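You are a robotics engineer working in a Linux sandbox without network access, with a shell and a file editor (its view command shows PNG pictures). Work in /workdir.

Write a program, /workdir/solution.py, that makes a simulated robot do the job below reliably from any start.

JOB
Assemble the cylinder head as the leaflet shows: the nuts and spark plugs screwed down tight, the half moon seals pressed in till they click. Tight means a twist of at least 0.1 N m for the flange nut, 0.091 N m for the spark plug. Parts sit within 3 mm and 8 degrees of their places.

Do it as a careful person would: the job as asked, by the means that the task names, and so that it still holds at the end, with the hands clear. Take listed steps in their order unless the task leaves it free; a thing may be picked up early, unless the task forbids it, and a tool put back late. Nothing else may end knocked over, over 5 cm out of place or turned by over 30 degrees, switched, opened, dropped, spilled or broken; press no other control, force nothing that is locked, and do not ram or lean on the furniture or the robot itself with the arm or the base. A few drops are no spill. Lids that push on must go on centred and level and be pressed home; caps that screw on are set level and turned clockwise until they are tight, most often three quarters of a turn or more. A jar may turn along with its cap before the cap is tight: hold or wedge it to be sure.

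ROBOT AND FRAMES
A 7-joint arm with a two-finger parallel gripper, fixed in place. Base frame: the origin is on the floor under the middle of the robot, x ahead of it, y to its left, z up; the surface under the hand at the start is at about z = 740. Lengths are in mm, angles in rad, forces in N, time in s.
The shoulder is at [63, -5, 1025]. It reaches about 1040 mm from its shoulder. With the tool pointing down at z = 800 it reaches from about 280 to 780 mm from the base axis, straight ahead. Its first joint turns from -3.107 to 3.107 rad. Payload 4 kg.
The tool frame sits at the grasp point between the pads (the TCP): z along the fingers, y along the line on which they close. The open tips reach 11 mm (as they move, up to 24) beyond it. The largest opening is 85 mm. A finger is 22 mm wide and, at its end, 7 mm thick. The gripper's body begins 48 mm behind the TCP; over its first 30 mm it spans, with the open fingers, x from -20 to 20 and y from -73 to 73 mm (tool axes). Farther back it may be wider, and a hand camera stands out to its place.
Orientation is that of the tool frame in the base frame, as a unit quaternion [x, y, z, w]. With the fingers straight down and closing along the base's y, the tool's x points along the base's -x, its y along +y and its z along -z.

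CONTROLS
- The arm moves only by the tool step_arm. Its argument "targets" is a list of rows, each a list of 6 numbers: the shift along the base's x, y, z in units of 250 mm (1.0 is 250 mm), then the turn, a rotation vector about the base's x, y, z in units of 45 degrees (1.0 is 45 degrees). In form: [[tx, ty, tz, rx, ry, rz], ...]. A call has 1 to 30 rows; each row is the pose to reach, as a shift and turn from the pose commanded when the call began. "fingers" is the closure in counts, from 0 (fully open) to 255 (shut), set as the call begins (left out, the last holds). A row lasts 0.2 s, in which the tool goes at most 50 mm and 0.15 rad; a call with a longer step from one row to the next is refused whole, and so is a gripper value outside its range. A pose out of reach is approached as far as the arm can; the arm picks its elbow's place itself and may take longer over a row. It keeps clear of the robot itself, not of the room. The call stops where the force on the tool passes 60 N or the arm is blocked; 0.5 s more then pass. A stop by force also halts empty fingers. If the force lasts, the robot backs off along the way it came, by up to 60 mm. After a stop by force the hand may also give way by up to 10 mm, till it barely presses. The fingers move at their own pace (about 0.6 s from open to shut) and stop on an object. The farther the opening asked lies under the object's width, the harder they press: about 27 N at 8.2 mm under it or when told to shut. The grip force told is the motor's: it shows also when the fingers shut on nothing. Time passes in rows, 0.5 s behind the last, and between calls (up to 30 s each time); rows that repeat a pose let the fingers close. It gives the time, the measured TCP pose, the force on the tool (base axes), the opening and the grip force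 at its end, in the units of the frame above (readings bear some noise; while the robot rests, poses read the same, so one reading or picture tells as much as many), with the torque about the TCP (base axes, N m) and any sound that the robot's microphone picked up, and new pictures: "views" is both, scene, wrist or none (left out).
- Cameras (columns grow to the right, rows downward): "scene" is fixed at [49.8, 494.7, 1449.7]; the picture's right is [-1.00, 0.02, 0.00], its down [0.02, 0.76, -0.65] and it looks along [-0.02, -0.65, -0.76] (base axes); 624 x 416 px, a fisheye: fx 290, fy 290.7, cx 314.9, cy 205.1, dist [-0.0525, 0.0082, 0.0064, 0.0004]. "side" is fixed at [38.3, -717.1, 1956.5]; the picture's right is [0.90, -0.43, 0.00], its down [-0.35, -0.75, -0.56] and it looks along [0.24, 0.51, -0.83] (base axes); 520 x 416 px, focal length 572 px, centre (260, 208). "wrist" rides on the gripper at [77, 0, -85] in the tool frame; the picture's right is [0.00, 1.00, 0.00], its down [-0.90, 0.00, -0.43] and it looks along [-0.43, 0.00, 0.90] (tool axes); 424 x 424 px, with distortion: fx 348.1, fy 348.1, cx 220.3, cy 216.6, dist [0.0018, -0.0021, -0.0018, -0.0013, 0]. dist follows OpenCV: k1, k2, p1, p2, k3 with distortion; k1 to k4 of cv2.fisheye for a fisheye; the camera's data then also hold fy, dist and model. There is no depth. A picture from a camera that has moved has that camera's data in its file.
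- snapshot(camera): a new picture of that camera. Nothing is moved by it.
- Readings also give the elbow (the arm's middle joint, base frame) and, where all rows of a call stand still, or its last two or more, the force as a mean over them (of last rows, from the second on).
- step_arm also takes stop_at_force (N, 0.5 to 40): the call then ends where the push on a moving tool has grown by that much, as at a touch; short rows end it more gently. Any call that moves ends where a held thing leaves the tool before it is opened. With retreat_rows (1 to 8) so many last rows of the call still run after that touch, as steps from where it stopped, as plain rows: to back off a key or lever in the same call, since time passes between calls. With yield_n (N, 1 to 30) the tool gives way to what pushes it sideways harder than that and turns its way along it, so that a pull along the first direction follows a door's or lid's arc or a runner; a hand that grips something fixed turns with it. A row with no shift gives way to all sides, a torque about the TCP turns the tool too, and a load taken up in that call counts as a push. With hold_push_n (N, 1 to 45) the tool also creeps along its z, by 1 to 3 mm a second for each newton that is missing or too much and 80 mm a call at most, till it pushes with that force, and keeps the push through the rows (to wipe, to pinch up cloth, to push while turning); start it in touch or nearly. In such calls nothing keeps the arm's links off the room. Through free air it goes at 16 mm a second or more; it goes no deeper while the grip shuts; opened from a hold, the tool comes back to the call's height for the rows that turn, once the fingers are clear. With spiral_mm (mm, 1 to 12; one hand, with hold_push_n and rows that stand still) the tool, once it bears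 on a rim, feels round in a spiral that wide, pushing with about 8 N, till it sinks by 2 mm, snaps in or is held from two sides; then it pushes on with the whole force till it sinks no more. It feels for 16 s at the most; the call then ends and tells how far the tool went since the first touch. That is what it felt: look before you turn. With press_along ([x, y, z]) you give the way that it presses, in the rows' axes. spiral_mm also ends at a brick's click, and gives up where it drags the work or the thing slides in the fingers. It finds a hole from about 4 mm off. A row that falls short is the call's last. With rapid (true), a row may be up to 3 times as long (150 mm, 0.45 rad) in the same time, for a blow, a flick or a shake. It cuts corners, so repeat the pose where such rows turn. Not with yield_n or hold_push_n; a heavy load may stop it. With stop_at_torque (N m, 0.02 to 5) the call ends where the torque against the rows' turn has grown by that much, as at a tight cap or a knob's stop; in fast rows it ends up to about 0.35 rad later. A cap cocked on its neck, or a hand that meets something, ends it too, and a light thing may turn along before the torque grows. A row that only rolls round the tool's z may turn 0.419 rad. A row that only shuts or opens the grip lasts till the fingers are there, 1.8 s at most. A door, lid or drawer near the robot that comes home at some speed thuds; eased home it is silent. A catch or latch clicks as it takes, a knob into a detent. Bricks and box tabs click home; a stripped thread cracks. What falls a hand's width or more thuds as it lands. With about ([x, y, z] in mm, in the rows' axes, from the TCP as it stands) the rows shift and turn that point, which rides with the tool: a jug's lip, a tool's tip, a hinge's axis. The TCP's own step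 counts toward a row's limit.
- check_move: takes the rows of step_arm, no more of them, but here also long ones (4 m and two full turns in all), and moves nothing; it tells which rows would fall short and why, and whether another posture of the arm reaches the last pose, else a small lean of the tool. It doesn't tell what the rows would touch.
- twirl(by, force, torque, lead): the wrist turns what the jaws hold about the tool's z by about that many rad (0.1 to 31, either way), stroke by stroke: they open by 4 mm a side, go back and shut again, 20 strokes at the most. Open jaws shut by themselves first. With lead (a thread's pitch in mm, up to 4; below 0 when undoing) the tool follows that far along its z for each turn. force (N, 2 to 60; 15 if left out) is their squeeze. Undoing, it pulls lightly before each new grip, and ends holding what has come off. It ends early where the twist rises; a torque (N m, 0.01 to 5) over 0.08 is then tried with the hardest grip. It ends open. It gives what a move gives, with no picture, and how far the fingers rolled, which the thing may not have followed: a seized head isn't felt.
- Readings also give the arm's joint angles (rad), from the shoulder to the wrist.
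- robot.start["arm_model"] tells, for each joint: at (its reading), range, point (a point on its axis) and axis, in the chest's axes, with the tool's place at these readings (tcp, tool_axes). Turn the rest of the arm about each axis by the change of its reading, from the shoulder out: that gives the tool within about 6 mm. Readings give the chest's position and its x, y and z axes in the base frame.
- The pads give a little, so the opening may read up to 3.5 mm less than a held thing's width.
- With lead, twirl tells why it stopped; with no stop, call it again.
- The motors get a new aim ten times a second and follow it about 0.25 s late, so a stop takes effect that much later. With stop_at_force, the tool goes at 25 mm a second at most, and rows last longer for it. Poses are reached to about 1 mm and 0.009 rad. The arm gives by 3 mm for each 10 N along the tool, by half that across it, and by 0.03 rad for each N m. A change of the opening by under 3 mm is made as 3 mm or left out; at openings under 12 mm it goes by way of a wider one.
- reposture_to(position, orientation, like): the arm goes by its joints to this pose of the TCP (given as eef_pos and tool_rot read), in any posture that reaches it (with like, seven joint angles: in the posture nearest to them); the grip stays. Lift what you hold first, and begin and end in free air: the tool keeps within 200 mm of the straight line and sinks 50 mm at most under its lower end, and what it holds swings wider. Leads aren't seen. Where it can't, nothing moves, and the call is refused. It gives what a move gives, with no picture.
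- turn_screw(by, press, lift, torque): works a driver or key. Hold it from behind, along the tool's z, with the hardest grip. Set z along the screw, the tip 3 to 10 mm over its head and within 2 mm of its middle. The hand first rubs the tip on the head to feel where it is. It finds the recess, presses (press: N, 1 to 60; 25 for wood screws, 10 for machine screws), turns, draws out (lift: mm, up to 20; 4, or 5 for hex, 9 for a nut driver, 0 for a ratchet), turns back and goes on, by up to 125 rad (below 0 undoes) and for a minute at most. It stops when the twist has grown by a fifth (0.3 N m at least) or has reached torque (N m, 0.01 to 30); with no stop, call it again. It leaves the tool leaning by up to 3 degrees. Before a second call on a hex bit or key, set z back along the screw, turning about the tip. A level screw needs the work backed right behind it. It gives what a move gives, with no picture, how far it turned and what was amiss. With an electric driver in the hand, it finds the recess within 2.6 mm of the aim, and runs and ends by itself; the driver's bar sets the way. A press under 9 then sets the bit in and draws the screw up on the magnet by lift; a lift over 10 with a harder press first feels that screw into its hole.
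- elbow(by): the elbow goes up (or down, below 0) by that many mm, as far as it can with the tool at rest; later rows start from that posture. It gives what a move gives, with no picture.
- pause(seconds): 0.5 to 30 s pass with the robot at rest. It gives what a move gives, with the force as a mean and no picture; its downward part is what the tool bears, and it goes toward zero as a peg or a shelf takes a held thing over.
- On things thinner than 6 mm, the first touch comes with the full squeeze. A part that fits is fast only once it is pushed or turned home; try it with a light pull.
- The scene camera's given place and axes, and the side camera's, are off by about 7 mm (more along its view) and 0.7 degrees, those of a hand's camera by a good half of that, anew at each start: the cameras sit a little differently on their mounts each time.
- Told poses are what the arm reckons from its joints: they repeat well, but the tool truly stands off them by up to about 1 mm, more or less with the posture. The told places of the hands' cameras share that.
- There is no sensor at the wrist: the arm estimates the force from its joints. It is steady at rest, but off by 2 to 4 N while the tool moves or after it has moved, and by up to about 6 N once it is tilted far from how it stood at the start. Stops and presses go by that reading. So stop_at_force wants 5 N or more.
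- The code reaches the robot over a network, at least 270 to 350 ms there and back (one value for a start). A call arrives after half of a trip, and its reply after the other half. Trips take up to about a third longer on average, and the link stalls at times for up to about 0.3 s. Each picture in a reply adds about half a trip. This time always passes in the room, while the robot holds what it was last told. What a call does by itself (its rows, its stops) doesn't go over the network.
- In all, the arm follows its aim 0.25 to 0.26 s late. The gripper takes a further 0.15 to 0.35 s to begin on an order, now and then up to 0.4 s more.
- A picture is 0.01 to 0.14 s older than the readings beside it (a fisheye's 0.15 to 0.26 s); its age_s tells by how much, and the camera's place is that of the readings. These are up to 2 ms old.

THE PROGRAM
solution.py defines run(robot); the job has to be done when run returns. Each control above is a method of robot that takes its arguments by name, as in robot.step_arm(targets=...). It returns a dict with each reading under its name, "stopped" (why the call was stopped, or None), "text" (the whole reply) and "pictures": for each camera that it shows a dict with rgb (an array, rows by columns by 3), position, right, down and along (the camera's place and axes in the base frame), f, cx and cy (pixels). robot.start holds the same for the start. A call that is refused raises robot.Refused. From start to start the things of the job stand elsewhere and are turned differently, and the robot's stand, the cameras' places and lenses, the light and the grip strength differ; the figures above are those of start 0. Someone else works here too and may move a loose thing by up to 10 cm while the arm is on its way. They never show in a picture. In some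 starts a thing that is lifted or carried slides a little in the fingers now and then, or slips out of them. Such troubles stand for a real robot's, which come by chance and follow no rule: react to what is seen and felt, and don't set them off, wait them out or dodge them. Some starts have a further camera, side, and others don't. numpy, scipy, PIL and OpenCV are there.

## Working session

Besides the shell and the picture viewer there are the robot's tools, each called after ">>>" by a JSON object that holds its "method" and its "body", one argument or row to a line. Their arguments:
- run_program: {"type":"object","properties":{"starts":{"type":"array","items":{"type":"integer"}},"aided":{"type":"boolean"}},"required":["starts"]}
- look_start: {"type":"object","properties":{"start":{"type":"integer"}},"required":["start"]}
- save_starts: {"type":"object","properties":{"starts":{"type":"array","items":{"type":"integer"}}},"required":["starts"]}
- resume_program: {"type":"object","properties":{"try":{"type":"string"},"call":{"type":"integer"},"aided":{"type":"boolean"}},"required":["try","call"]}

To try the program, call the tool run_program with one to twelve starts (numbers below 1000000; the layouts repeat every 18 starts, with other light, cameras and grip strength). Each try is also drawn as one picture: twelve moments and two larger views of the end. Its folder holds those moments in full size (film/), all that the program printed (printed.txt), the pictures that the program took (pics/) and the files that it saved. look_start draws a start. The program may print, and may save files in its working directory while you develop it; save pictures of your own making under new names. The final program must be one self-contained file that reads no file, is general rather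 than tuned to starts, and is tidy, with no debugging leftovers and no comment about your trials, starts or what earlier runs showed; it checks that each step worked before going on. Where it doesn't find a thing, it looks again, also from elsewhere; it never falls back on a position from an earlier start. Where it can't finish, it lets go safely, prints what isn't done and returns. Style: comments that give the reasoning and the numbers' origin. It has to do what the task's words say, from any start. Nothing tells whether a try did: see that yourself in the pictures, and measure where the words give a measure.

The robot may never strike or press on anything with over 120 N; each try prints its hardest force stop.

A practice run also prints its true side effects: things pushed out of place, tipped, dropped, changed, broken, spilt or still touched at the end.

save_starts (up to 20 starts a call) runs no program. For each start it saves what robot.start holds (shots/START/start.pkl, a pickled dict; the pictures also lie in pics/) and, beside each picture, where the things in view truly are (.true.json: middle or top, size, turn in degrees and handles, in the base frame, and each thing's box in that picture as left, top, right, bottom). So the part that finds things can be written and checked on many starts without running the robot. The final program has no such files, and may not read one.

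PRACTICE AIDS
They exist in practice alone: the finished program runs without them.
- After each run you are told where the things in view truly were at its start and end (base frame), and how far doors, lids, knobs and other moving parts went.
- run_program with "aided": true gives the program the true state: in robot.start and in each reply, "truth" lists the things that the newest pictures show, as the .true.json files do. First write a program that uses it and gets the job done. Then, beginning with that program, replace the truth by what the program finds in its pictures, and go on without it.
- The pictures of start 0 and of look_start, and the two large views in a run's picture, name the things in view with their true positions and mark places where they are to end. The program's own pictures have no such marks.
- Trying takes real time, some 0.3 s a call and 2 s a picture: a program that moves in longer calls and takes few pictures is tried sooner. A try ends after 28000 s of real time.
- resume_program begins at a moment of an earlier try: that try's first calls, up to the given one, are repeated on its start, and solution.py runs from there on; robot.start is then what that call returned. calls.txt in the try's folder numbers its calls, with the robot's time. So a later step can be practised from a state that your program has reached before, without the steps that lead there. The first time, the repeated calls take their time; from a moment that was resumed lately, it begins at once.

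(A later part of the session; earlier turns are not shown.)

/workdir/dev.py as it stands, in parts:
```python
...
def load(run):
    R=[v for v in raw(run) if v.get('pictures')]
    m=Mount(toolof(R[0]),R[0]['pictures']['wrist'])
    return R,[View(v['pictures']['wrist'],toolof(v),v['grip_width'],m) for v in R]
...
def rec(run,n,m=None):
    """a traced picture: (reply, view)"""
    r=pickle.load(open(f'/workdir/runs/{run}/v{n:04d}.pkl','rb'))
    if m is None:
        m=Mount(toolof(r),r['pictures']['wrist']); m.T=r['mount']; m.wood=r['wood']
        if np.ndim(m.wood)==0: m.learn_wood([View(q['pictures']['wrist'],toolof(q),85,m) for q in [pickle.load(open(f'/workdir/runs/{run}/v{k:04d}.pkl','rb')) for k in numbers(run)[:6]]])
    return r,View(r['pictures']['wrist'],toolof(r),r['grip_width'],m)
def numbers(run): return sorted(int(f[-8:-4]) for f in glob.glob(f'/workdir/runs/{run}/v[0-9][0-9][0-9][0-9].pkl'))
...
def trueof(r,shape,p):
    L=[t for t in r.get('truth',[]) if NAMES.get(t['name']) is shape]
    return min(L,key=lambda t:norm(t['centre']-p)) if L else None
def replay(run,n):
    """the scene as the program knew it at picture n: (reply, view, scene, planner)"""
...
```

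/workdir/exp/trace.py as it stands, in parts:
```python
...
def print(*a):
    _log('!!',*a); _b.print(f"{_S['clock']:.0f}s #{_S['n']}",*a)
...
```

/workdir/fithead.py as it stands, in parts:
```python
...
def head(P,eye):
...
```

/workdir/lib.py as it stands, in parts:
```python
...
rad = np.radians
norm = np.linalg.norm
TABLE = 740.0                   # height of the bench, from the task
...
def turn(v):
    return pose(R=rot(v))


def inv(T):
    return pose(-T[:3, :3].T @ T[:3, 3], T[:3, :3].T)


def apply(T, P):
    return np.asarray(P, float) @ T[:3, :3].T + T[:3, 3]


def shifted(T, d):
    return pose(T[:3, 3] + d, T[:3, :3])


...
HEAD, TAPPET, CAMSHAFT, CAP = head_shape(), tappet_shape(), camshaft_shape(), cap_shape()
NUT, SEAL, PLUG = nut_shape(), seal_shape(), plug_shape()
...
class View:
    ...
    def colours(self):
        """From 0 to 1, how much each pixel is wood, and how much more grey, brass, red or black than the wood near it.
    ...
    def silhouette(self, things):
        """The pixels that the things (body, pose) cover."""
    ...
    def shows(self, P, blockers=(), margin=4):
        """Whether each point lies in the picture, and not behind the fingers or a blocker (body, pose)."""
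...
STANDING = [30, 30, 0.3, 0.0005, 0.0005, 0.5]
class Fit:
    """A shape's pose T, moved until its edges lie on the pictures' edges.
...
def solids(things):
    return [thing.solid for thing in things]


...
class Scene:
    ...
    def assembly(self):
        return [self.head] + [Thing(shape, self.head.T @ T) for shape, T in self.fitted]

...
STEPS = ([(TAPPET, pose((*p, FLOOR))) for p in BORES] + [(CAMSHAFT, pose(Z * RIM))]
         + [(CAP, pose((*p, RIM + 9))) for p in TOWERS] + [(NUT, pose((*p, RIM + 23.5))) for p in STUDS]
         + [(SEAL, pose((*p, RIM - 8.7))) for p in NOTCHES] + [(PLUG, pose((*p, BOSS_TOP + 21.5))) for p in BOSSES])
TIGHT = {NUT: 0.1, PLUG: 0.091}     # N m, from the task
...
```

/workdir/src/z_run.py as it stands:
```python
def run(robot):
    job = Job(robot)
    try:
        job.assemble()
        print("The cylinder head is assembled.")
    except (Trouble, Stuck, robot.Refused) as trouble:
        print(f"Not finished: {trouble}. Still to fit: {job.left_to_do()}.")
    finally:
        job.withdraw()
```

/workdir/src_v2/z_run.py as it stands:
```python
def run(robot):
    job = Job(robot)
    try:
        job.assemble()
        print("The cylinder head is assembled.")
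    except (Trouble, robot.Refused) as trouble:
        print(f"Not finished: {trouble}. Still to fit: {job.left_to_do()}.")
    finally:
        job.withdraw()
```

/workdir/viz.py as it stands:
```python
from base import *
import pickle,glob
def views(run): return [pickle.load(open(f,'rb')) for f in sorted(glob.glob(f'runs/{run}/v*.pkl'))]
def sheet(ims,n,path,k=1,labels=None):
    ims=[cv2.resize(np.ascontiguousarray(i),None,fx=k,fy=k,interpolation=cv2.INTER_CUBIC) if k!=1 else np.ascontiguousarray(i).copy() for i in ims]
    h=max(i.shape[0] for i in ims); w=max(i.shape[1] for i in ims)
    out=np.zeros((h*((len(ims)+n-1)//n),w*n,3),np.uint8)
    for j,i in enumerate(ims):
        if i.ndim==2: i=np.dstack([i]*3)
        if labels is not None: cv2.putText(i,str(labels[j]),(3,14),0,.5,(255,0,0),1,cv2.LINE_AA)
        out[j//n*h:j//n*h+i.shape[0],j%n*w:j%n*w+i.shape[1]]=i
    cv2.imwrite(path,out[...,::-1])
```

```bash
cd /workdir && cat src/g_job.py
```

```text
# ---------------------------------------------------------------- the job

# The leaflet's steps: each part and its seat in the head's frame.
STEPS = ([(TAPPET, pose((*p, FLOOR))) for p in BORES] + [(CAMSHAFT, pose(Z * RIM))]
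         + [(CAP, pose((*p, RIM + 9))) for p in TOWERS] + [(NUT, pose((*p, RIM + 23.5))) for p in STUDS]
         + [(SEAL, pose((*p, RIM - 8.7))) for p in NOTCHES] + [(PLUG, pose((*p, BOSS_TOP + 21.5))) for p in BOSSES])
TIGHT = {NUT: 0.1, PLUG: 0.091}     # N m, from the task
LEAD = 1.25                         # the pitch of both threads
TRIES = 12                          # for each part
HIGH = TABLE + 320                  # the hand clears all that stands on the bench; the leaflet is 266 mm tall
STILL = [[0.0] * 6]


def squeeze(grip):
    """The opening to ask for: 8.2 mm under a part's width gives the full force."""
    return max(0, grip.width - 12)


class Job:
    def __init__(self, robot):
        self.robot, self.arm = robot, Arm(robot)
        self.mount = Mount(self.arm.T, robot.start["pictures"]["wrist"])
        self.scene = self.planner = None
        self.before = None                  # the head's pose and its portraits, to tell later what is new on it
        self.held = self.grip = None        # the part in the jaws (in the tool frame) and how it was gripped
        self.as_seen = None                 # where the camera last saw that part, in the tool frame
        self.lost = None                    # a part that has gone astray, where it last was
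        self.failed = []                    # tool poses in which a grip went wrong
        self.searches = 0                   # how many of the wide searches have been made for the present part

    # ------------------------------------------------------------ moving and looking

    def drive(self, path, **options):
        """Follows a path. Only a move that is meant to end at a touch may stop early."""
        done = self.arm.follow(path, **options)
        self.check_hold()
        if not done and "stop_at_force" not in options:
            raise Trouble(f"the arm stopped: {self.arm.stopped or 'out of reach'}")

    def check_hold(self):
        """Empty jaws go on shutting to the width they were asked for."""
        if self.held and (self.arm.width < squeeze(self.grip) + 1.5 or "left the tool" in self.arm.stopped):
            self.lost, self.held = Thing(self.held.shape, self.arm.T @ self.held.T), None
            raise Trouble(f"the {self.lost.shape.name} slipped out of the jaws")

    def slide(self, T, step=25.0, **options):
        self.drive(line_path(self.arm.T, T, step), **options)

    def feel(self, start, end, force, step=4.0):
        """Goes slowly along the line from start to end, till something pushes back with the force."""
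        self.drive(line_path(start, end, step), stop_at_force=force)

    def go(self, T, opening=None, **options):
        """Goes to T by a free way, setting the jaws on the way."""
        if opening is not None:
            options["fingers"] = counts(opening)
        self.drive(self.planner.route(self.arm, T, max(self.arm.width, opening or 0), self.held), **options)

    def jaws(self, width, **options):
        self.arm.note(self.robot.step_arm(targets=STILL, fingers=counts(width), **options))

    def picture(self):
        """The picture that came with the last move."""
        return View(self.arm.reply["pictures"]["wrist"], self.arm.T, self.arm.width, self.mount)

    def look(self, target, distance, but=(), turn_by=0.0):
        """Two pictures of a point from different sides."""
        opening = None if self.held else STROKE
        poses = self.planner.vantages(target, distance, opening or self.arm.width, self.held, but, turn_by)
        views = []
        for T in sorted(poses, key=lambda T: norm(rotvec(inv(self.arm.T) @ T))):
            self.go(T, opening, views="wrist")
            views.append(self.picture())
        return views

    def look_from_above(self, T, over=HIGH):
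        """A picture from T, which is reached at a height where no map of the bench is needed."""
        options = {} if self.held else {"fingers": 0}
        self.drive([P for leg in self.arm.legs(T, over, 44) for P in leg], rest=1, views="wrist", **options)
        return self.picture()

    def sweep(self, azimuths, radius, distance, pitch):
        """Pictures of a ring of the bench round the robot, beginning at the nearer end."""
        if abs(azimuths[0] - self.arm.joints[0]) > abs(azimuths[-1] - self.arm.joints[0]):
            azimuths = azimuths[::-1]
        centre = np.array([*SHOULDER[:2], TABLE])
        return [self.look_from_above(looking(self.mount, centre + radius * rot(Z * a)[:, 0], distance, a + np.pi, pitch))
                for a in azimuths]

    def portray(self, head):
        """Four pictures of the head from different places and sides."""
        bearing = azimuth(head[:3, 3])
        left = np.sign(head[:3, 0] @ rot(Z * bearing)[:, 1])
        return [self.look_from_above(looking(self.mount, apply(head, (x * left, -20, 85)), 290, bearing + rad(180 + yaw),
                                             rad(pitch)), 0)
                for x, yaw, pitch in ((60, 100, 0), (70, 0, -18), (-70, 0, 8), (-60, -100, 0))]

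    def survey(self):
        """Maps the bench from a near ring of pictures and a far ring round the head. The head's portraits also
        tell how the camera truly sits on the hand."""
        views = self.sweep(rad([90, 54, 18, -18, -54, -90]), 370, 450, rad(-10))
        self.mount.learn_wood(views)
        head = find_head(Plan(views))
        if head is None:
            views += self.sweep(rad([-70, -42, -14, 14, 42, 70]), 600, 440, rad(-20))
            head = find_head(Plan(views))
        if head is None:
            raise Trouble("the cylinder head is not in sight")
        views += self.sweep(azimuth(head[:3, 3]) + rad([-56, -28, 0, 28, 56]), 670, 440, rad(-24))
        for _ in range(3):
            portraits = self.portray(head)
            fit = calibrate(head, portraits)
            if fit.match > 0.45:
                break
            self.mount.T = self.mount.told
            head = self.seek_head(head)
        else:
            raise Trouble("the cylinder head could not be measured")
        self.scene = Scene(Plan(views), Thing(HEAD, fit.T))
        self.planner = Planner(self.scene, self.mount)
        self.scene.take_stock(views + portraits)
        self.before = fit.T, portraits

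    def seek_head(self, head):
        """Finds the head again after it has been moved, by up to 100 mm."""
        views = [self.look_from_above(looking(self.mount, head[:3, 3] + Z * 60, 420, azimuth(head[:3, 3]) + rad(yaw), rad(-10)))
                 for yaw in (130, 230)]
        fit = locate(HEAD, views, [levelled(head, TABLE)], 130, 0.8, 4)
        if not fit or fit.match < 0.35:
            raise Trouble("the cylinder head is lost")
        return fit.T

    def fit_head(self, views, hidden):
        """The head in these pictures, which the fitted parts and the hidden solids partly cover. The search
        reaches past the spacing of its parallel edges, in case it has been pushed a little."""
        T, blockers = levelled(self.scene.head.T, TABLE), solids(self.scene.assembly()[1:]) + hidden
        fit = Fit(HEAD, T, views, STANDING, (6, 4, 2, 2), blockers)
        pushed = locate(HEAD, views, [T], 16, 0.06, 2, blockers=blockers)
        return pushed if pushed and pushed.match > fit.match + 0.03 else fit

    def measure_head(self, shape, seat):
        """Two pictures of a seat. The head's pose is brought up to date from them."""
        head = self.scene.head
        for attempt in range(3):
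            views = self.look(apply(head.T, seat[:3, 3] + Z * 15), 240, turn_by=rad(10 * attempt))
            fit = self.fit_head(views, [(shape.body, head.T @ seat)])
            if fit.match > 0.4:
                head.T = fit.T
                return views
            head.T = self.seek_head(head.T)
        raise Trouble("the cylinder head could not be measured")

    # ------------------------------------------------------------ finding a part

    def find(self, shape):
        """A part of this shape, measured from close by. The credible ones on the map come first, then what the
        wide searches turn up, and last the doubtful ones."""
        scene = self.scene
        if self.lost:
            lost, self.lost, self.searches = self.lost, None, 0
            if not self.search_near(lost) and HEAD.body.gap(apply(inv(scene.head.T), [lost.at]))[0] < 200:
                self.search_head(lost.shape)
        for _ in range(25):
            part = scene.likeliest(shape)
            if self.searches < 2 and (part is None or scene.credit(part, shape) < CREDIBLE):
                self.searches += 1
                if not self.search_bench(shape):
                    self.search_head(shape)
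                continue
            if part is None:
                break
            known = list(scene.loose)
            found = scene.review(self.look(part.at, 170 + part.shape.body.radius, [part]), part)
            if found and found.shape is shape:
                return found
            # Someone may have moved it, unless these pictures have shown where to.
            if not found and (part.checked or part.merit > CLEAR) and not scene.stray(part) and (
                    sum(t.shape is part.shape for t in scene.loose) < sum(t.shape is part.shape for t in known)):
                self.search_near(part)
        raise Stuck(f"no {shape.name} is to be found")

    def search_near(self, lost):
        """Looks round the last place of a part that has been moved or has fallen. True if it turns up."""
        self.scene.losses.append(lost.at)
        return self.scene.seek(lost.shape, self.look(np.array([*lost.at[:2], TABLE + 10]), 340, turn_by=rad(15)))

    def search_head(self, shape):
        """Takes the head's portraits again and marks the place where something new lies on it or beside it."""
        views = self.portray(self.scene.head.T)
        if not self.scene.seek(shape, views):
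            self.scene.mark_change(shape, *self.before, views)

    def search_bench(self, shape):
        """Looks over the whole bench again, each time from other places. True if a part of that shape turns up."""
        side = (-1) ** self.searches
        bearing = azimuth(self.scene.head.at) + rad(6 * side)
        return self.scene.seek(shape, self.sweep(bearing + rad([-64, -32, 0, 32, 64]), 360, 400, rad(8 * side - 12))
                               + self.sweep(bearing + rad([-52, -26, 0, 26, 52]), 620, 400, rad(-10 * side - 25)))

    # ------------------------------------------------------------ getting a part

    def fetch(self, shape, seat):
        """Ends with a part in the jaws, held so that it can go on its seat. A part that is out of easy reach,
        hemmed in or lying wrong is first put down elsewhere, upright, in up to three steps."""
        def usable(grip):
            return not any(norm(grip.T[:3, 3] - T[:3, 3]) < 8 and norm(rotvec(inv(T) @ grip.T)) < 0.3 for T in self.failed)

        for _ in range(4):
            part = self.find(shape)
            grip = self.planner.direct(part, seat, usable)
            if grip:
                return self.pick(part, grip)
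            grip = self.planner.restaging(part, usable)
            if not grip:
                self.scene.refuted.append(part.at)      # the others first
                self.failed = []
                raise Trouble(f"a {shape.name} lies where the hand can't get at it")
            self.pick(part, grip, square=False)
            self.put_down()
        raise Trouble(f"a {shape.name} won't stand upright")

    def reach_for(self, part, grip):
        """Brings the open jaws round a part, after a last look that it is still there."""
        shape, T = part.shape, grip.T
        self.go(backed(T, HOVER), grip.opening, views="wrist")
        view = self.picture()
        blockers = in_the_way(solids(self.scene.things([part])), [view], part.at, shape.body.radius)
        check = Fit(shape, part.T, [view], [3, 3, 0.3, 0.01, 0.01, 0.1], (6, 4, 2, 2), blockers)
        if check.seen > 25 and (check.match < 0.22 or norm(check.T[:3, 3] - part.at) > 3):
            raise Trouble(f"the {shape.name} is no longer where it was")
        self.feel(backed(T, HOVER), T, 8, 5)
        if norm(self.arm.T[:3, 3] - T[:3, 3]) > 2.5:
            self.failed.append(T)
            raise Trouble(f"the fingers met something on the way to the {shape.name}")

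    def pick(self, part, grip, square=True):
        """Takes a part and lifts it. If it has to lie square in the jaws, they must stop at its width: the pads
        give by up to 3.5 mm, and a nut may be caught by its flange or its corners."""
        shape = part.shape
        self.reach_for(part, grip)
        self.jaws(squeeze(grip), views="wrist")
        excess = self.arm.width - grip.width
        if self.arm.width < squeeze(grip) + 1.5 or square and not -4.5 < excess < (4.5 if shape is NUT else 2):
            self.failed.append(grip.T)
            self.jaws(grip.opening)
            raise Trouble(f"the jaws did not shut on the {shape.name} as they should")
        # The jaws centre the part and square it up; across them it stays where the arm met it.
        short = apply(inv(self.arm.T), grip.T[:3, 3]) * [1, 0, 1]
        self.held, self.grip = Thing(shape, shifted(grip.g, short)), grip
        self.scene.loose = [thing for thing in self.scene.loose if thing is not part]
        self.as_seen = self.in_hand(self.held.T, [0]).T
        self.slide(shifted(self.arm.T, Z * 30), 10)

    def in_hand(self, g, drops):
        """Where the camera sees the held part in the tool frame; it is sought at g and so many mm lower."""
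        view = self.picture()
        across = 0.25 if view.tool[2, 2] < -0.99 else 2         # a part slides the way its weight pulls
        fits = [Fit(self.held.shape, shifted(view.tool @ g, -Z * drop), [view], [across, 0.3, 4, 0.01, 0.03, 0.01],
                    (6, 4, 2, 2), axes=view.tool[:3, :3]) for drop in drops]
        best = max(fits, key=lambda fit: fit.match + 0.03 * (fit is fits[0]))
        return Thing(self.held.shape, inv(view.tool) @ best.T, best.match)

    def allow_for_sliding(self):
        """Compares the held part with how it was last seen; that way the model's own errors drop out."""
        seen = self.in_hand(self.as_seen, [0, 3, 6])
        slide = (seen.at - self.as_seen[:3, 3]) * [1, 0, 1]
        if seen.merit > CLEAR and norm(slide) > 0.9:
            self.held.T, self.as_seen = shifted(self.held.T, slide), seen.T

    def put_down(self):
        """Lays the held part on a free spot."""
        for _ in range(3):
            T = self.planner.putting_down(self.held.shape, self.grip._replace(g=self.held.T))
            if T is None:
                break
            self.go(shifted(T, Z * 25))
            self.feel(shifted(T, Z * 25), shifted(T, -Z * 8), 7)
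            part = Thing(self.held.shape, self.arm.T @ self.held.T, 2)
            if -5 < self.arm.T[2, 3] - T[2, 3] < 8:
                self.release()
                return self.scene.loose.append(part)
            self.planner.taken.append(part.at)      # something lies there that was not seen, or the bench ends
        raise Trouble(f"there is no room to put the {self.held.shape.name} down")

    def release(self):
        self.held = None
        self.jaws(self.grip.opening)
        self.slide(backed(self.arm.T, HOVER), 15)

    # ------------------------------------------------------------ fitting a part

    def carry_to(self, seat):
        """Brings the held part over its seat, clear of the studs, and checks there that the head has not been
        moved and whether the part has slid. Returns the tool pose that has the part on its seat."""
        shape, head = self.held.shape, self.scene.head
        for attempt in range(3):
            _, turned = self.planner.placing(shape, seat, self.grip)
            if turned is None:
                raise Trouble(f"the hand can't get to the {shape.name}'s place")
            rise = STUD_TOP + 20 - shape.body.lowest(seat)
            self.go(shifted(head.T @ turned @ inv(self.held.T), Z * rise), views="wrist")
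            self.allow_for_sliding()
            view = self.picture()
            check = self.fit_head([view], [(shape.body, view.tool @ self.held.T)])
            # One picture places the seat to 2 mm or so.
            if check.match > 0.35 and norm(apply(check.T, seat[:3, 3]) - apply(head.T, seat[:3, 3])) < 2.5 + 2 * attempt:
                return head.T @ turned @ inv(self.held.T)
            self.measure_head(shape, seat)
        raise Trouble("the cylinder head could not be measured")

    def set_in(self, seat):
        """Lowers the held part on to its seat, or on to the start of its thread."""
        shape = self.held.shape
        entry = HANDLING[shape].entry
        # Heights over the seat: where the way down ends, and under which the part has gone in. The arm gives
        # by 2 mm under the force of a touch, so the way ends that much below where it is to stop.
        goal, caught = {NUT: (entry - 3, entry + 2.5), PLUG: (2, entry - 3), SEAL: (-3, 8),
                        CAMSHAFT: (-3, 4)}.get(shape, (-2.5, entry - 5))
        for _ in range(3):
            T = self.carry_to(seat)
            slid = max(0, (T @ self.grip.g)[2, 3] - (T @ self.held.T)[2, 3])
            start, end = shifted(T, Z * (entry + 8)), shifted(T, Z * (goal - slid))
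            self.slide(start, 15, rest=1)
            self.feel(start, end, 9 if shape is CAMSHAFT else 6, 3)
            # A nut sinks by only 2 mm where it is centred on its stud, too little to tell by its height.
            if shape is NUT or shape in (TAPPET, CAP, PLUG) and self.arm.T[2, 3] > T[2, 3] + caught:
                self.arm.note(self.robot.step_arm(targets=STILL * 3, hold_push_n=8, spiral_mm=3, press_along=[0, 0, -1]))
                self.check_hold()
            if shape is SEAL and self.arm.T[2, 3] < T[2, 3] + entry - 4:
                self.feel(self.arm.T, end, 15, 2)       # wedged in, it stays when it is let go
            height = self.arm.T[2, 3] - T[2, 3]
            if shape is NUT and goal - slid - 2 < height < caught:      # the stud tells where it sits in the jaws
                self.held.T = shifted(self.held.T, Z * (height - entry))
                return
            if shape is not NUT and height < caught:
                return
            self.slide(shifted(self.arm.T, Z * (entry + 15 - min(height, 0))), 10)
            self.measure_head(shape, seat)
        raise Trouble(f"the {shape.name} won't go into its place")

    def screw_down(self, shape, seat, found):
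        """Turns a nut or a plug till the twist rises; True if it did. found is its pose in the head's frame if it
        has been let go. The first try asks for half as much again as the task, for the doubt in the arm's
        reading; a later one for a quarter more, in case the pads slipped on the plug's ceramic."""
        head = self.scene.head
        if self.held and self.grip.g[2, 2] > -0.99:     # a leaning hand can't turn it; it stands in its hole meanwhile
            self.release()
            return False
        if self.held:
            g, self.held = self.held.T, None
        else:
            part = Thing(shape, head.T @ levelled(pose(seat[:3, 3], found[:3, :3]), found[2, 3]))
            _, self.grip = cheapest([(grip.cost, grip) for grip in fitting_grips(part)],
                                    lambda grip: self.planner.effort(grip.T, grip))
            if not self.grip:
                raise Trouble(f"the hand can't get at the {shape.name}")
            self.reach_for(part, self.grip)
            g = self.grip.g
        while True:
            # The hand follows the thread whether the part does or not, so it is let go 3 mm past the seat at most.
            left = (self.arm.T @ g)[2, 3] - (head.T @ seat)[2, 3] + 3
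            self.arm.note(self.robot.twirl(by=float(np.clip(2 * np.pi * left / LEAD, 3, 31)), lead=LEAD,
                                           torque=TIGHT[shape] * (1.5 if found is None else 1.25)))
            sunk = left - ((self.arm.T @ g)[2, 3] - (head.T @ seat)[2, 3] + 3)
            if self.arm.stopped or left - sunk < 1 or sunk < 0.5:
                break
            if g[2, 3] > self.grip.g[2, 3] + 1:         # it had slid in the jaws; now that it is on, take it deeper
                self.feel(self.arm.T, backed(self.arm.T, self.grip.g[2, 3] - g[2, 3]), 6, 2)
                g = self.grip.g
        # The jaws end 8 mm wider than what they held; that tells a nut from a bare stud.
        tight = "torque asked" in self.arm.stopped and self.arm.width > self.grip.width + 4
        self.slide(backed(self.arm.T, HOVER), 15)
        return tight

    def press_home(self, seat):
        """Presses a seal in with the shut fingers; True if it has clicked. A push fit takes up to 30 N, and the
        arm's reading of the force may be 4 N off."""
        if self.held:
            self.release()
        H = self.scene.head.T
        T = min((tool_at(apply(H @ seat, Z * 8.7), side * H[:3, 0], -Z, 0) for side in SIDES), key=strain)
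        self.go(backed(T, 20), 0)
        self.feel(backed(T, 20), backed(T, -4), 7, 3)
        self.arm.note(self.robot.step_arm(targets=STILL * 12, hold_push_n=36))
        self.slide(backed(T, HOVER), 15)
        return "snap" in self.arm.heard or "click" in self.arm.heard

    def examine(self, shape, seat):
        """The pose (in the head's frame) of the part that is on or over a seat, or None if there is none."""
        scene = self.scene
        views = self.measure_head(shape, seat)
        blockers = solids(scene.assembly())
        spread = [1, 1, 4, 0.03, 0.03, 0.2 if shape in TIGHT else 0.02]
        fits = [Fit(shape, scene.head.T @ shifted(seat, Z * rise) @ turn(Z * yaw), views, spread, (4, 3, 2, 2), blockers)
                for rise in (0, 3, 6, 9) for yaw in (rad([0, 15, 30, 45]) if shape in TIGHT else [0])]
        fit = max(fits, key=lambda fit: fit.match - 0.01 * abs(fit.T[2, 3] - TABLE - seat[2, 3]))
        T = inv(scene.head.T) @ fit.T
        in_line = norm(T[:2, 3] - seat[:2, 3]) < 3 and angle(T[:3, 2], Z) < rad(8)      # the task's limits
        return shifted(T, Z * max(0, seat[2, 3] - T[2, 3])) if fit.match > 0.25 and in_line else None

    def fasten(self, shape, seat, found):
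        """Does what makes a part that is in its place fast there. True if the hand felt or heard it go home."""
        if shape is SEAL:
            return self.press_home(seat)
        if shape in TIGHT:
            return self.screw_down(shape, seat, found)
        if not self.held:       # it is stuck above its seat: take it out and set it in anew
            part = Thing(shape, self.scene.head.T @ found)
            grip = self.planner.direct(part, seat, lambda grip: True)
            if not grip:
                raise Trouble(f"the hand can't get at the {shape.name}")
            self.pick(part, grip)
            self.set_in(seat)
        bears = (self.arm.T @ self.held.T)[2, 3] < (self.scene.head.T @ seat)[2, 3] + 2
        self.release()
        return bears

    def install(self, shape, seat):
        """Fits one part and checks it. After a mishap it goes on from wherever the part turns out to be."""
        placed, firm, found, self.searches = False, False, None, 0
        for _ in range(TRIES):
            try:
                if not placed:
                    if not self.held:
                        self.fetch(shape, seat)
                    self.arm.heard = ""
                    self.set_in(seat)
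                    placed, firm, found = True, False, None
                if self.held or found is not None:
                    last, found, firm = found, None, False
                    firm = self.fasten(shape, seat, last)
                found = self.examine(shape, seat)
                if found is None:
                    placed, self.lost = False, self.lost or Thing(shape, self.scene.head.T @ seat)
                    raise Trouble(f"the {shape.name} has left its place")
                self.lost = None
                # The pictures tell a height to about 2 mm, so the hand has the first say. A part that needs no
                # fastening may also have dropped into its seat as it was let go.
                above = found[2, 3] - seat[2, 3]
                if above < 3.5 if firm else above < 1 and shape in (TAPPET, CAMSHAFT, CAP):
                    return self.scene.fitted.append((shape, seat))
                print(f"The {shape.name} is not home yet.")
            except (Trouble, self.robot.Refused) as trouble:
                print(f"Trying again: {trouble}.")
                self.recover()
        raise Stuck(f"the {shape.name} could not be fitted")

    def recover(self):
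        """Draws the hand back, and lays down what it holds so that the next try begins afresh."""
        try:
            if self.held:
                self.slide(shifted(self.arm.T, Z * 30), 10)
                self.put_down()
            else:
                self.slide(backed(self.arm.T, 30), 15)
        except (Trouble, self.robot.Refused) as trouble:
            print(f"Trying again: {trouble}.")

    def assemble(self):
        self.survey()
        for shape, seat in STEPS:
            if self.scene.fitted and self.scene.fitted[-1][0] is not shape:
                self.before = self.scene.head.T, self.portray(self.scene.head.T)
            self.install(shape, seat)

    def withdraw(self):
        """Takes the hand up and clear. A part that is still held is lowered till it bears, and let go."""
        if self.held:
            self.arm.follow(line_path(self.arm.T, shifted(self.arm.T, Z * (TABLE - self.arm.T[2, 3])), 5), stop_at_force=7)
            self.jaws(self.grip.opening)
        self.arm.follow(self.arm.legs(self.arm.T, HIGH, 30)[0] or [self.arm.T])

    def left_to_do(self):
        done = len(self.scene.fitted) if self.scene else 0
        names = collections.Counter(shape.name for shape, _ in STEPS[done:])
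        return ", ".join(f"{count} x {name}" for name, count in names.items())
```

```bash
cd /workdir && cat exp/trace.py exp/drop.py dev.py lg.sh build.py ed.py
```

```text
# ---- development tracing
import pickle as _pk, builtins as _b, traceback as _tb, time as _time, sys as _sys
np.set_printoptions(precision=2,suppress=True,linewidth=220)
_S=dict(n=0,job=None,clock=0,truth={})
_STD=('clock','eef_pos','tool_rot','ft_force','ft_torque','grip_width','gripper_force','joint angles','elbow',"joints allow a turn about the tool's z of",'chest position','chest axes')
_NAMES={'bucket tappet':TAPPET,'cam bearing cap':CAP,'camshaft':CAMSHAFT,'flange nut':NUT,'half moon seal':SEAL,'spark plug':PLUG,'cylinder head':HEAD}
def _log(*a):
    with open('log.txt','a') as f: _b.print(*a,file=f)
def print(*a):
    _log('!!',*a); _b.print(f"{_S['clock']:.0f}s #{_S['n']}",*a)
def _show(T): return np.r_[T[:3,3],np.degrees(Rotation.from_matrix(T[:3,:3]).as_euler('xyz'))].round(1)
def _true(shape,p):
    L=[t for t in _S.get('last',[]) if _NAMES.get(t['name']) is shape]
    if not L: return ''
    t=min(L,key=lambda t:norm(t['centre']-p)); return f"TRUE d={(np.array(t['centre'])-p).round(1)} yaw {t['yaw']} tilt {t['tilt']}"
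class _Proxy:
    def __init__(s,r): s.r=r; s.start=r.start; s.Refused=r.Refused
    def __getattr__(s,name):
        def call(**k):
            if _S['clock']>_S.get('budget',3000): raise SystemError('dev budget')
            rep=getattr(s.r,name)(**k); _S['n']+=1; _S['clock']=rep['clock']; j=_S['job']
            f=_sys._getframe(1); who=[]
            while f:
                if f.f_code.co_name not in('follow','drive','feel','slide','call','wrapped','run','assemble','install','<listcomp>','_run','<module>') and 'self' in f.f_locals and isinstance(f.f_locals['self'],Job): who.append(f.f_code.co_name)
                f=f.f_back
            extra=[l.split('; the commanded')[0] for l in rep['text'].split('\n') if l.split(':')[0] not in _STD and 'picture' not in l]
            T=pose(rep['eef_pos'],Rotation.from_quat(rep['tool_rot']).as_matrix()); tip=T[:3,3]+tip_reach(rep['grip_width'])*T[:3,2]
            H=j.scene.head.T if j and j.scene else np.eye(4)
            _log(f"#{_S['n']} {rep['clock']:.0f}s {'<'.join(who[:3])} {name if name!='step_arm' else len(k['targets'])}",{a:b for a,b in k.items() if a not in('targets','views')} or '',apply(inv(H),tip).round(1),'F',(rep['ft_force']@H[:3,:3]).round(1),'w',rep['grip_width'],'PIC' if rep.get('pictures') else '',*[e[:230] for e in extra])
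            if rep.get('pictures'):
                _S['last']=rep.get('truth',[])
                _pk.dump(dict(rep,tag='<'.join(who[:3]),n=_S['n'],mount=j.mount.T,wood=j.mount.wood,held=j.held and (j.held.shape.name,j.held.T),things=[(t.shape.name,t.T,t.merit) for t in j.scene.things()] if j.scene else []),open(f"v{_S['n']:04d}.pkl",'wb'))
            return rep
        return call
def _wrap(cls,name,after):
    f=getattr(cls,name)
    def wrapped(self,*a,**k):
        t=_time.process_time(); r=f(self,*a,**k); _log(f'   {name} ({_time.process_time()-t:.1f}s cpu):',*after(self,a,r)); return r
    setattr(cls,name,wrapped)
def _thing(t): return f'{t.shape.name} {_show(t.T)} m{t.merit:.2f} {_true(t.shape,t.at)}' if t else 'None'
_wrap(Job,'survey',lambda s,a,r:[_show(inv(s.mount.told)@s.mount.T)]+['\n      '+_thing(t) for t in s.scene.things()]+[_pk.dump((s.scene.plan.edges,s.scene.plan.bare),open('plan.pkl','wb')) or ''])
_wrap(Scene,'review',lambda s,a,r:['was',_thing(a[1]),'\n       now',_thing(r)])
_wrap(Scene,'scan',lambda s,a,r:[_thing(t) for t in r])
_wrap(Planner,'direct',lambda s,a,r:[r and (_show(r.g),r.opening)])
_wrap(Planner,'restaging',lambda s,a,r:[r and (_show(r.g),r.opening,r.cost,np.array(s.laying(a[0].shape,r)))])
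_wrap(Planner,'putting_down',lambda s,a,r:[r is not None and _show(r)])
_wrap(Job,'in_hand',lambda s,a,r:[_show(pose(r.at-s.held.at,r.T[:3,:3]@s.held.T[:3,:3].T)),f'm{r.merit:.2f}',_true(r.shape,apply(s.arm.T,s.held.at))])
_wrap(Job,'measure_head',lambda s,a,r:[_show(s.scene.head.T),_true(HEAD,apply(s.scene.head.T,[0,-23.5,62.5]))])
_wrap(Scene,'seek',lambda s,a,r:[r])
_wrap(Scene,'mark_change',lambda s,a,r:[_thing(r)])
_wrap(Job,'examine',lambda s,a,r:[a[0].name,r is not None and _show(inv(a[1])@r),_true(a[0],apply(s.scene.head.T,a[1][:3,3]))])
_Fit=Fit.__init__
def _fit(self,shape,T,views,*a,**k):
    _Fit(self,shape,T,views,*a,**k); who=_sys._getframe(1).f_code.co_name
    if who in _LOUD: _log(f'      fit {who} {shape.name} n{len(views)} d={_show(inv(T)@self.T)} m{self.match:.2f} seen{self.seen}')
_wrap(Scene,'puzzle_out',lambda s,a,r:[a[2],_thing(r)])
_LOUD=('reach_for','fit_head')
Fit.__init__=_fit
_init=Job.__init__
def _jinit(self,robot): _S['job']=self; _init(self,robot)
Job.__init__=_jinit
_run=run
def run(robot):
    try: _run(_Proxy(robot))
    except Exception: print(_tb.format_exc()[-900:])
    print('end')
# ---- development: let go of parts on purpose, to practise the recovery
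import random as _r
DROP=dict(p=0.5,head=0.5,kinds=None,most=1)
_carry=Job.carry_to; _D={}
def _carry_drop(self,seat):
    sh=self.held.shape; key=(sh.name,tuple(seat[:3,3].round()))
    if 'seed' not in _D: _D['seed']=1; _r.seed(int(self.scene.head.at[0]*1000))
    if _D.get(key,0)<DROP['most'] and (DROP['kinds'] is None or sh.name in DROP['kinds']):
        _D[key]=_D.get(key,0)+1
        if _r.random()<(1 if sh is CAMSHAFT else DROP['p']):
            _,turned=self.planner.placing(sh,seat,self.grip)
            T=shifted(self.scene.head.T@turned@inv(self.held.T),Z*(STUD_TOP+20-sh.body.lowest(seat)))
            path=self.planner.route(self.arm,T,self.arm.width,self.held)
            on=[HEAD.body.gap(apply(inv(self.scene.head.T),[[*(P@self.held.T)[:2,3],TABLE+20]]))[0]<0 for P in path]
            want=_r.random()<DROP['head']
            ks=[k for k in range(1,len(path)-3) if on[k]==want and (want or k<16)] or [1]
            k=_r.choice(ks)
            self.drive(path[:k]); held=self.held; self.held=None
            self.arm.follow(path[k:k+3],fingers=counts(self.grip.opening+10))
            self.lost=Thing(sh,self.arm.T@held.T)
            raise Trouble(f"DROPPED {sh.name} {'over head' if want else ''} from {self.lost.at.round()}")
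    return _carry(self,seat)
Job.carry_to=_carry_drop
import pickle,glob,time
from lib import *
from viz import sheet,views as raw
np.set_printoptions(precision=2,suppress=True,linewidth=200)
def runname(s): return f'006_start{s}' if s<9 else f'007_start{s}'
def toolof(v): return pose(v['eef_pos'],Rotation.from_quat(v['tool_rot']).as_matrix())
def load(run):
    R=[v for v in raw(run) if v.get('pictures')]
    m=Mount(toolof(R[0]),R[0]['pictures']['wrist'])
    return R,[View(v['pictures']['wrist'],toolof(v),v['grip_width'],m) for v in R]
def truths(s):
    out={}
    for f in glob.glob(f'/workdir/shots/{s}/pics/*.true.json'):
        import json; j=json.load(open(f))
        for t in (j if isinstance(j,list) else j['things']): out[(t['name'],tuple(t['centre']))]=t
    return list(out.values())
def headpose(t): return pose([*t['centre'][:2],740],rot(Z*rad(t['yaw'])))@pose([0,23.5,0])
def draw(view,things,z=2,crop=None,at=None,blockers=()):
    im=view.rgb; o=np.zeros(2)
    if crop:
        c=np.clip(view.project(things[0][1][:3,3] if at is None else at).astype(int),crop,424-crop); im=im[c[1]-crop:c[1]+crop,c[0]-crop:c[0]+crop]; o=c-crop
    im=cv2.resize(im,None,fx=z,fy=z,interpolation=cv2.INTER_CUBIC)
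    for k,(sh,T) in enumerate(things):
        for u in view.outline(sh,T,blockers)[1]-o: cv2.circle(im,tuple(np.round(((u+.5)*z-.5)*16).astype(int)),13,[(255,0,0),(0,255,0),(0,128,255)][k%3],-1,cv2.LINE_AA,4)
    return im
def show(T): return np.r_[T[:3,3],np.degrees(Rotation.from_matrix(T[:3,:3]).as_euler('xyz'))]
NAMES={'bucket tappet':TAPPET,'cam bearing cap':CAP,'camshaft':CAMSHAFT,'flange nut':NUT,'half moon seal':SEAL,'spark plug':PLUG}
def survey(s):
    m,H,tr=pickle.load(open('tmp/cal.pkl','rb'))[s]; R,V=load(runname(s)); V[0].mount.T=m
    return V,H,tr
SH={s.name:s for s in (HEAD,LEAFLET,PLUG_BOARD,CAM_BOARD,*NAMES.values())}
def rec(run,n,m=None):
    """a traced picture: (reply, view)"""
    r=pickle.load(open(f'/workdir/runs/{run}/v{n:04d}.pkl','rb'))
    if m is None:
        m=Mount(toolof(r),r['pictures']['wrist']); m.T=r['mount']; m.wood=r['wood']
        if np.ndim(m.wood)==0: m.learn_wood([View(q['pictures']['wrist'],toolof(q),85,m) for q in [pickle.load(open(f'/workdir/runs/{run}/v{k:04d}.pkl','rb')) for k in numbers(run)[:6]]])
    return r,View(r['pictures']['wrist'],toolof(r),r['grip_width'],m)
def numbers(run): return sorted(int(f[-8:-4]) for f in glob.glob(f'/workdir/runs/{run}/v[0-9][0-9][0-9][0-9].pkl'))
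def things(r): return [Thing(SH[n],T,k) for n,T,k in r['things']]
def trueof(r,shape,p):
    L=[t for t in r.get('truth',[]) if NAMES.get(t['name']) is shape]
    return min(L,key=lambda t:norm(t['centre']-p)) if L else None
def replay(run,n):
    """the scene as the program knew it at picture n: (reply, view, scene, planner)"""
    r,v=rec(run,n); th=things(r)
    p=Plan.__new__(Plan); p.views=[]; p.cells=np.moveaxis(np.indices(p.SIZE),0,-1)*p.CELL+p.CORNER
    p.edges,p.__dict__['bare']=pickle.load(open(f'/workdir/runs/{run}/plan.pkl','rb'))
    sc=Scene(p,th[0]); k=1
    while k<len(th) and k<=len(STEPS) and th[k].shape is STEPS[k-1][0] and norm(apply(th[0].T,STEPS[k-1][1][:3,3])-th[k].at)<4: sc.fitted.append(STEPS[k-1]); k+=1
    sc.furniture=[t for t in th[k:] if t.shape in (LEAFLET,*BOARDS)]; sc.loose=[t for t in th[k:] if t not in sc.furniture]
    return r,v,sc,Planner(sc,v.mount)
#!/bin/bash
# lg.sh run first last : compact log between two call numbers
awk -v a=$2 -v b=$3 '/^#[0-9]+ /{n=substr($1,2)+0} n>=a&&n<=b' /workdir/runs/$1/log.txt | sed 's/  */ /g; s/stop_at_force/sf/; s/stopped in row [0-9]*: //; s/the force on the tool changed by as much as was asked/TOUCH/; s/ mean force.*\]$//; s/ ([0-9.]*s cpu)//; s/\[ /[/g; s/ \]/]/g; s/<fetch//; s/{.fingers.: 0} //' | grep -v "^ scan: *$" | cut -c1-${4:-190}
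import sys,glob
lib=''.join(open(f).read() for f in sorted(glob.glob('/workdir/src/[a-y]_*.py')))
open('/workdir/lib.py','w').write(lib)
open('/workdir/solution.py','w').write(lib+open('/workdir/src/z_run.py').read()+''.join(open(f).read() for f in sys.argv[1:]))
def sub(f,a,b):
    f='/workdir/'+f; s=open(f).read(); assert s.count(a)==1,(f,a[:60],s.count(a)); open(f,'w').write(s.replace(a,b))
def cut(f,a,z,b):
    """replace from the start of a up to (not including) z"""
    f='/workdir/'+f; s=open(f).read(); assert s.count(a)==1,(f,a[:60],s.count(a)); i=s.index(a); j=s.index(z,i+1) if z else len(s); open(f,'w').write(s[:i]+b+s[j:])
```

```bash
cd /workdir && ls runs | tail -30 && python build.py && cat > exp/t30.py <<'EOF'
# examine: match and colour for present and absent parts
from dev import *
import sys,collections
out=collections.defaultdict(list)
for run in sys.argv[1:]:
    ns=numbers(run); ex=[]
    for n in ns:
        r=pickle.load(open(f'runs/{run}/v{n:04d}.pkl','rb'))
        if 'measure_head' in r['tag'] or r['tag'].startswith('go<look<meas'): ex.append(n)
    pairs=[(a,b) for a,b in zip(ex,ex[1:]) if b-a<=2 and ns.index(b)==ns.index(a)+1][:40]
    last=-9
    for a,b in pairs:
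        if a==last: continue
        last=b
        r,v,sc,pl=replay(run,b); _,v0=rec(run,a,v.mount); views=[v0,v]
        k=len(sc.fitted)
        if k>=len(STEPS): continue
        shape,seat=STEPS[k]
        f=Fit(HEAD,sc.head.T,views,STANDING,(6,4,2,2),solids(sc.assembly()[1:])+[(shape.body,sc.head.T@seat)]); sc.head.T=f.T
        blockers=solids(sc.assembly())
        for j in range(k,min(k+3,len(STEPS))):
            shape,seat=STEPS[j]
            if j>k and STEPS[k][0] is not shape and shape not in (SEAL,PLUG,NUT): continue
            if shape is NUT and k<6: continue
            p=apply(sc.head.T,seat[:3,3])
            if not all(w.shows(np.array([p]),(),40)[0] for w in views): continue
            spread=[1,1,4,.03,.03,.2 if shape in TIGHT else .02]
            fits=[Fit(shape,sc.head.T@shifted(seat,Z*rise)@turn(Z*yaw),views,spread,(4,3,2,2),blockers) for rise in (0,3,6,9) for yaw in (rad([0,15,30,45]) if shape in TIGHT else [0])]
            fit=max(fits,key=lambda fit: fit.match-0.01*abs(fit.T[2,3]-TABLE-seat[2,3]))
            T=inv(sc.head.T)@fit.T
            col=[]
            for w in views:
                m=w.silhouette([(shape.body,fit.T)]); col.append((w.colours[shape.colour]*m).sum()/max(m.sum(),1))
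            t=trueof(r,shape,p); d=norm(np.array(t['centre'])-p) if t else 99
            out[shape.name,'present' if d<12 else 'absent'].append((fit.match,np.mean(col),T[2,3]-seat[2,3],norm(T[:2,3]-seat[:2,3])))
for k in sorted(out):
    A=np.array(out[k]); print(k,len(A)); print('   match',np.sort(A[:,0]).round(2)); print('   colour',np.sort(A[:,1]).round(2))
    if k[1]=='present': print('   dz',np.sort(A[:,2]).round(1))
EOF
PYTHONPATH=. timeout 550 python exp/t30.py 014_start2 014_start6 013_start3 011_start0 011_start5 011_start9
```

```text
007_start12
007_start13
007_start14
007_start15
007_start16
007_start17
007_start9
008_start9
009_start9
010_start9
011_start0
011_start13
011_start14
011_start3
011_start5
011_start9
013_start1
013_start16
013_start2
013_start3
013_start4
013_start6
014_start1
014_start16
014_start2
014_start4
014_start6
014_start7
015_start1
016_start1Traceback (most recent call last):
  File "/workdir/exp/t30.py", line 2, in <module>
    from dev import *
  File "/workdir/dev.py", line 2, in <module>
    from lib import *
  File "/workdir/lib.py", line 5, in <module>
    import cv2
ModuleNotFoundError: No module named 'cv2'
```

```bash
cd /workdir && echo $PYTHONPATH; cat > py <<'EOF'
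#!/bin/bash
PYTHONPATH=/workdir:$PYTHONPATH exec python "$@"
EOF
chmod +x py; timeout 550 ./py exp/t30.py 014_start2 014_start6 013_start3 011_start0 011_start5 011_start9
```

```text
('bearing cap', 'absent') 1
   match [0.35]
   colour [0.92]
('bearing cap', 'present') 12
   match [0.58 0.61 0.68 0.69 0.7  0.7  0.73 0.73 0.73 0.75 0.77 0.78]
   colour [0.91 0.96 0.97 0.98 0.99 0.99 0.99 0.99 1.   1.   1.   1.  ]
   dz [-0.9 -0.1  0.1  0.2  0.3  0.5  0.8  0.9  1.   1.5  1.7  2.9]
('camshaft', 'present') 6
   match [0.46 0.56 0.6  0.67 0.72 0.74]
   colour [0.86 0.97 1.   1.   1.   1.  ]
   dz [-0.3  0.   0.2  0.3  0.3  0.3]
('flange nut', 'absent') 14
   match [0.28 0.32 0.34 0.34 0.34 0.34 0.35 0.35 0.36 0.36 0.37 0.38 0.39 0.44]
   colour [0. 0. 0. 0. 0. 0. 0. 0. 0. 0. 0. 0. 0. 0.]
('flange nut', 'present') 22
   match [0.59 0.6  0.62 0.63 0.63 0.64 0.65 0.66 0.66 0.67 0.69 0.71 0.73 0.74 0.75 0.75 0.75 0.75 0.76 0.77 0.79 0.81]
   colour [0.45 0.46 0.48 0.49 0.51 0.52 0.55 0.57 0.59 0.6  0.61 0.62 0.62 0.63 0.63 0.63 0.64 0.64 0.65 0.67 0.67 0.72]
   dz [-0.5 -0.1 -0.   0.   0.1  0.1  0.2  0.3  0.4  0.4  0.6  0.7  0.7  0.8  0.8  1.   2.1  2.5  2.5  2.7  3.1  4.5]
('half moon seal', 'absent') 6
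   match [0.27 0.29 0.31 0.33 0.44 0.46]
   colour [0.   0.   0.03 0.09 0.19 0.28]
('half moon seal', 'present') 10
   match [0.67 0.72 0.72 0.76 0.79 0.8  0.84 0.84 0.88 0.88]
   colour [0.4  0.43 0.45 0.47 0.47 0.74 0.81 0.82 0.86 0.87]
   dz [-0.9 -0.5 -0.5 -0.5 -0.3  0.4  0.5  0.6  0.6  2. ]
('spark plug', 'absent') 6
   match [0.12 0.13 0.14 0.15 0.16 0.16]
   colour [0.37 0.61 0.63 0.7  0.77 0.98]
('spark plug', 'present') 10
   match [0.57 0.58 0.61 0.63 0.68 0.69 0.69 0.71 0.73 0.76]
   colour [0.54 0.59 0.85 0.92 0.92 0.93 0.93 0.93 0.95 0.97]
   dz [-1.2 -0.8 -0.6 -0.3 -0.1  0.   0.   0.2  0.7  1.2]
('tappet', 'absent') 27
   match [0.15 0.16 0.21 0.21 0.21 0.22 0.22 0.23 0.25 0.27 0.27 0.28 0.29 0.31 0.35 0.35 0.36 0.36 0.37 0.4  0.41 0.42 0.44 0.44 0.45 0.46 0.51]
   colour [0.54 0.64 0.7  0.73 0.73 0.75 0.77 0.78 0.84 0.88 0.94 0.99 0.99 1.   1.   1.   1.   1.   1.   1.   1.   1.   1.   1.   1.   1.   1.  ]
('tappet', 'present') 24
   match [0.5  0.52 0.52 0.53 0.54 0.54 0.55 0.56 0.58 0.59 0.6  0.63 0.63 0.63 0.65 0.65 0.65 0.65 0.67 0.67 0.69 0.7  0.7  0.71]
   colour [0.89 0.89 0.93 0.98 0.99 0.99 0.99 0.99 1.   1.   1.   1.   1.   1.   1.   1.   1.   1.   1.   1.   1.   1.   1.   1.  ]
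   dz [-2.1 -1.2 -1.2 -0.9 -0.8 -0.6 -0.6 -0.6 -0.6 -0.5 -0.5 -0.4 -0.4 -0.4 -0.4 -0.3 -0.2 -0.2 -0.1  0.   0.6  0.9  1.5  1.5]
```

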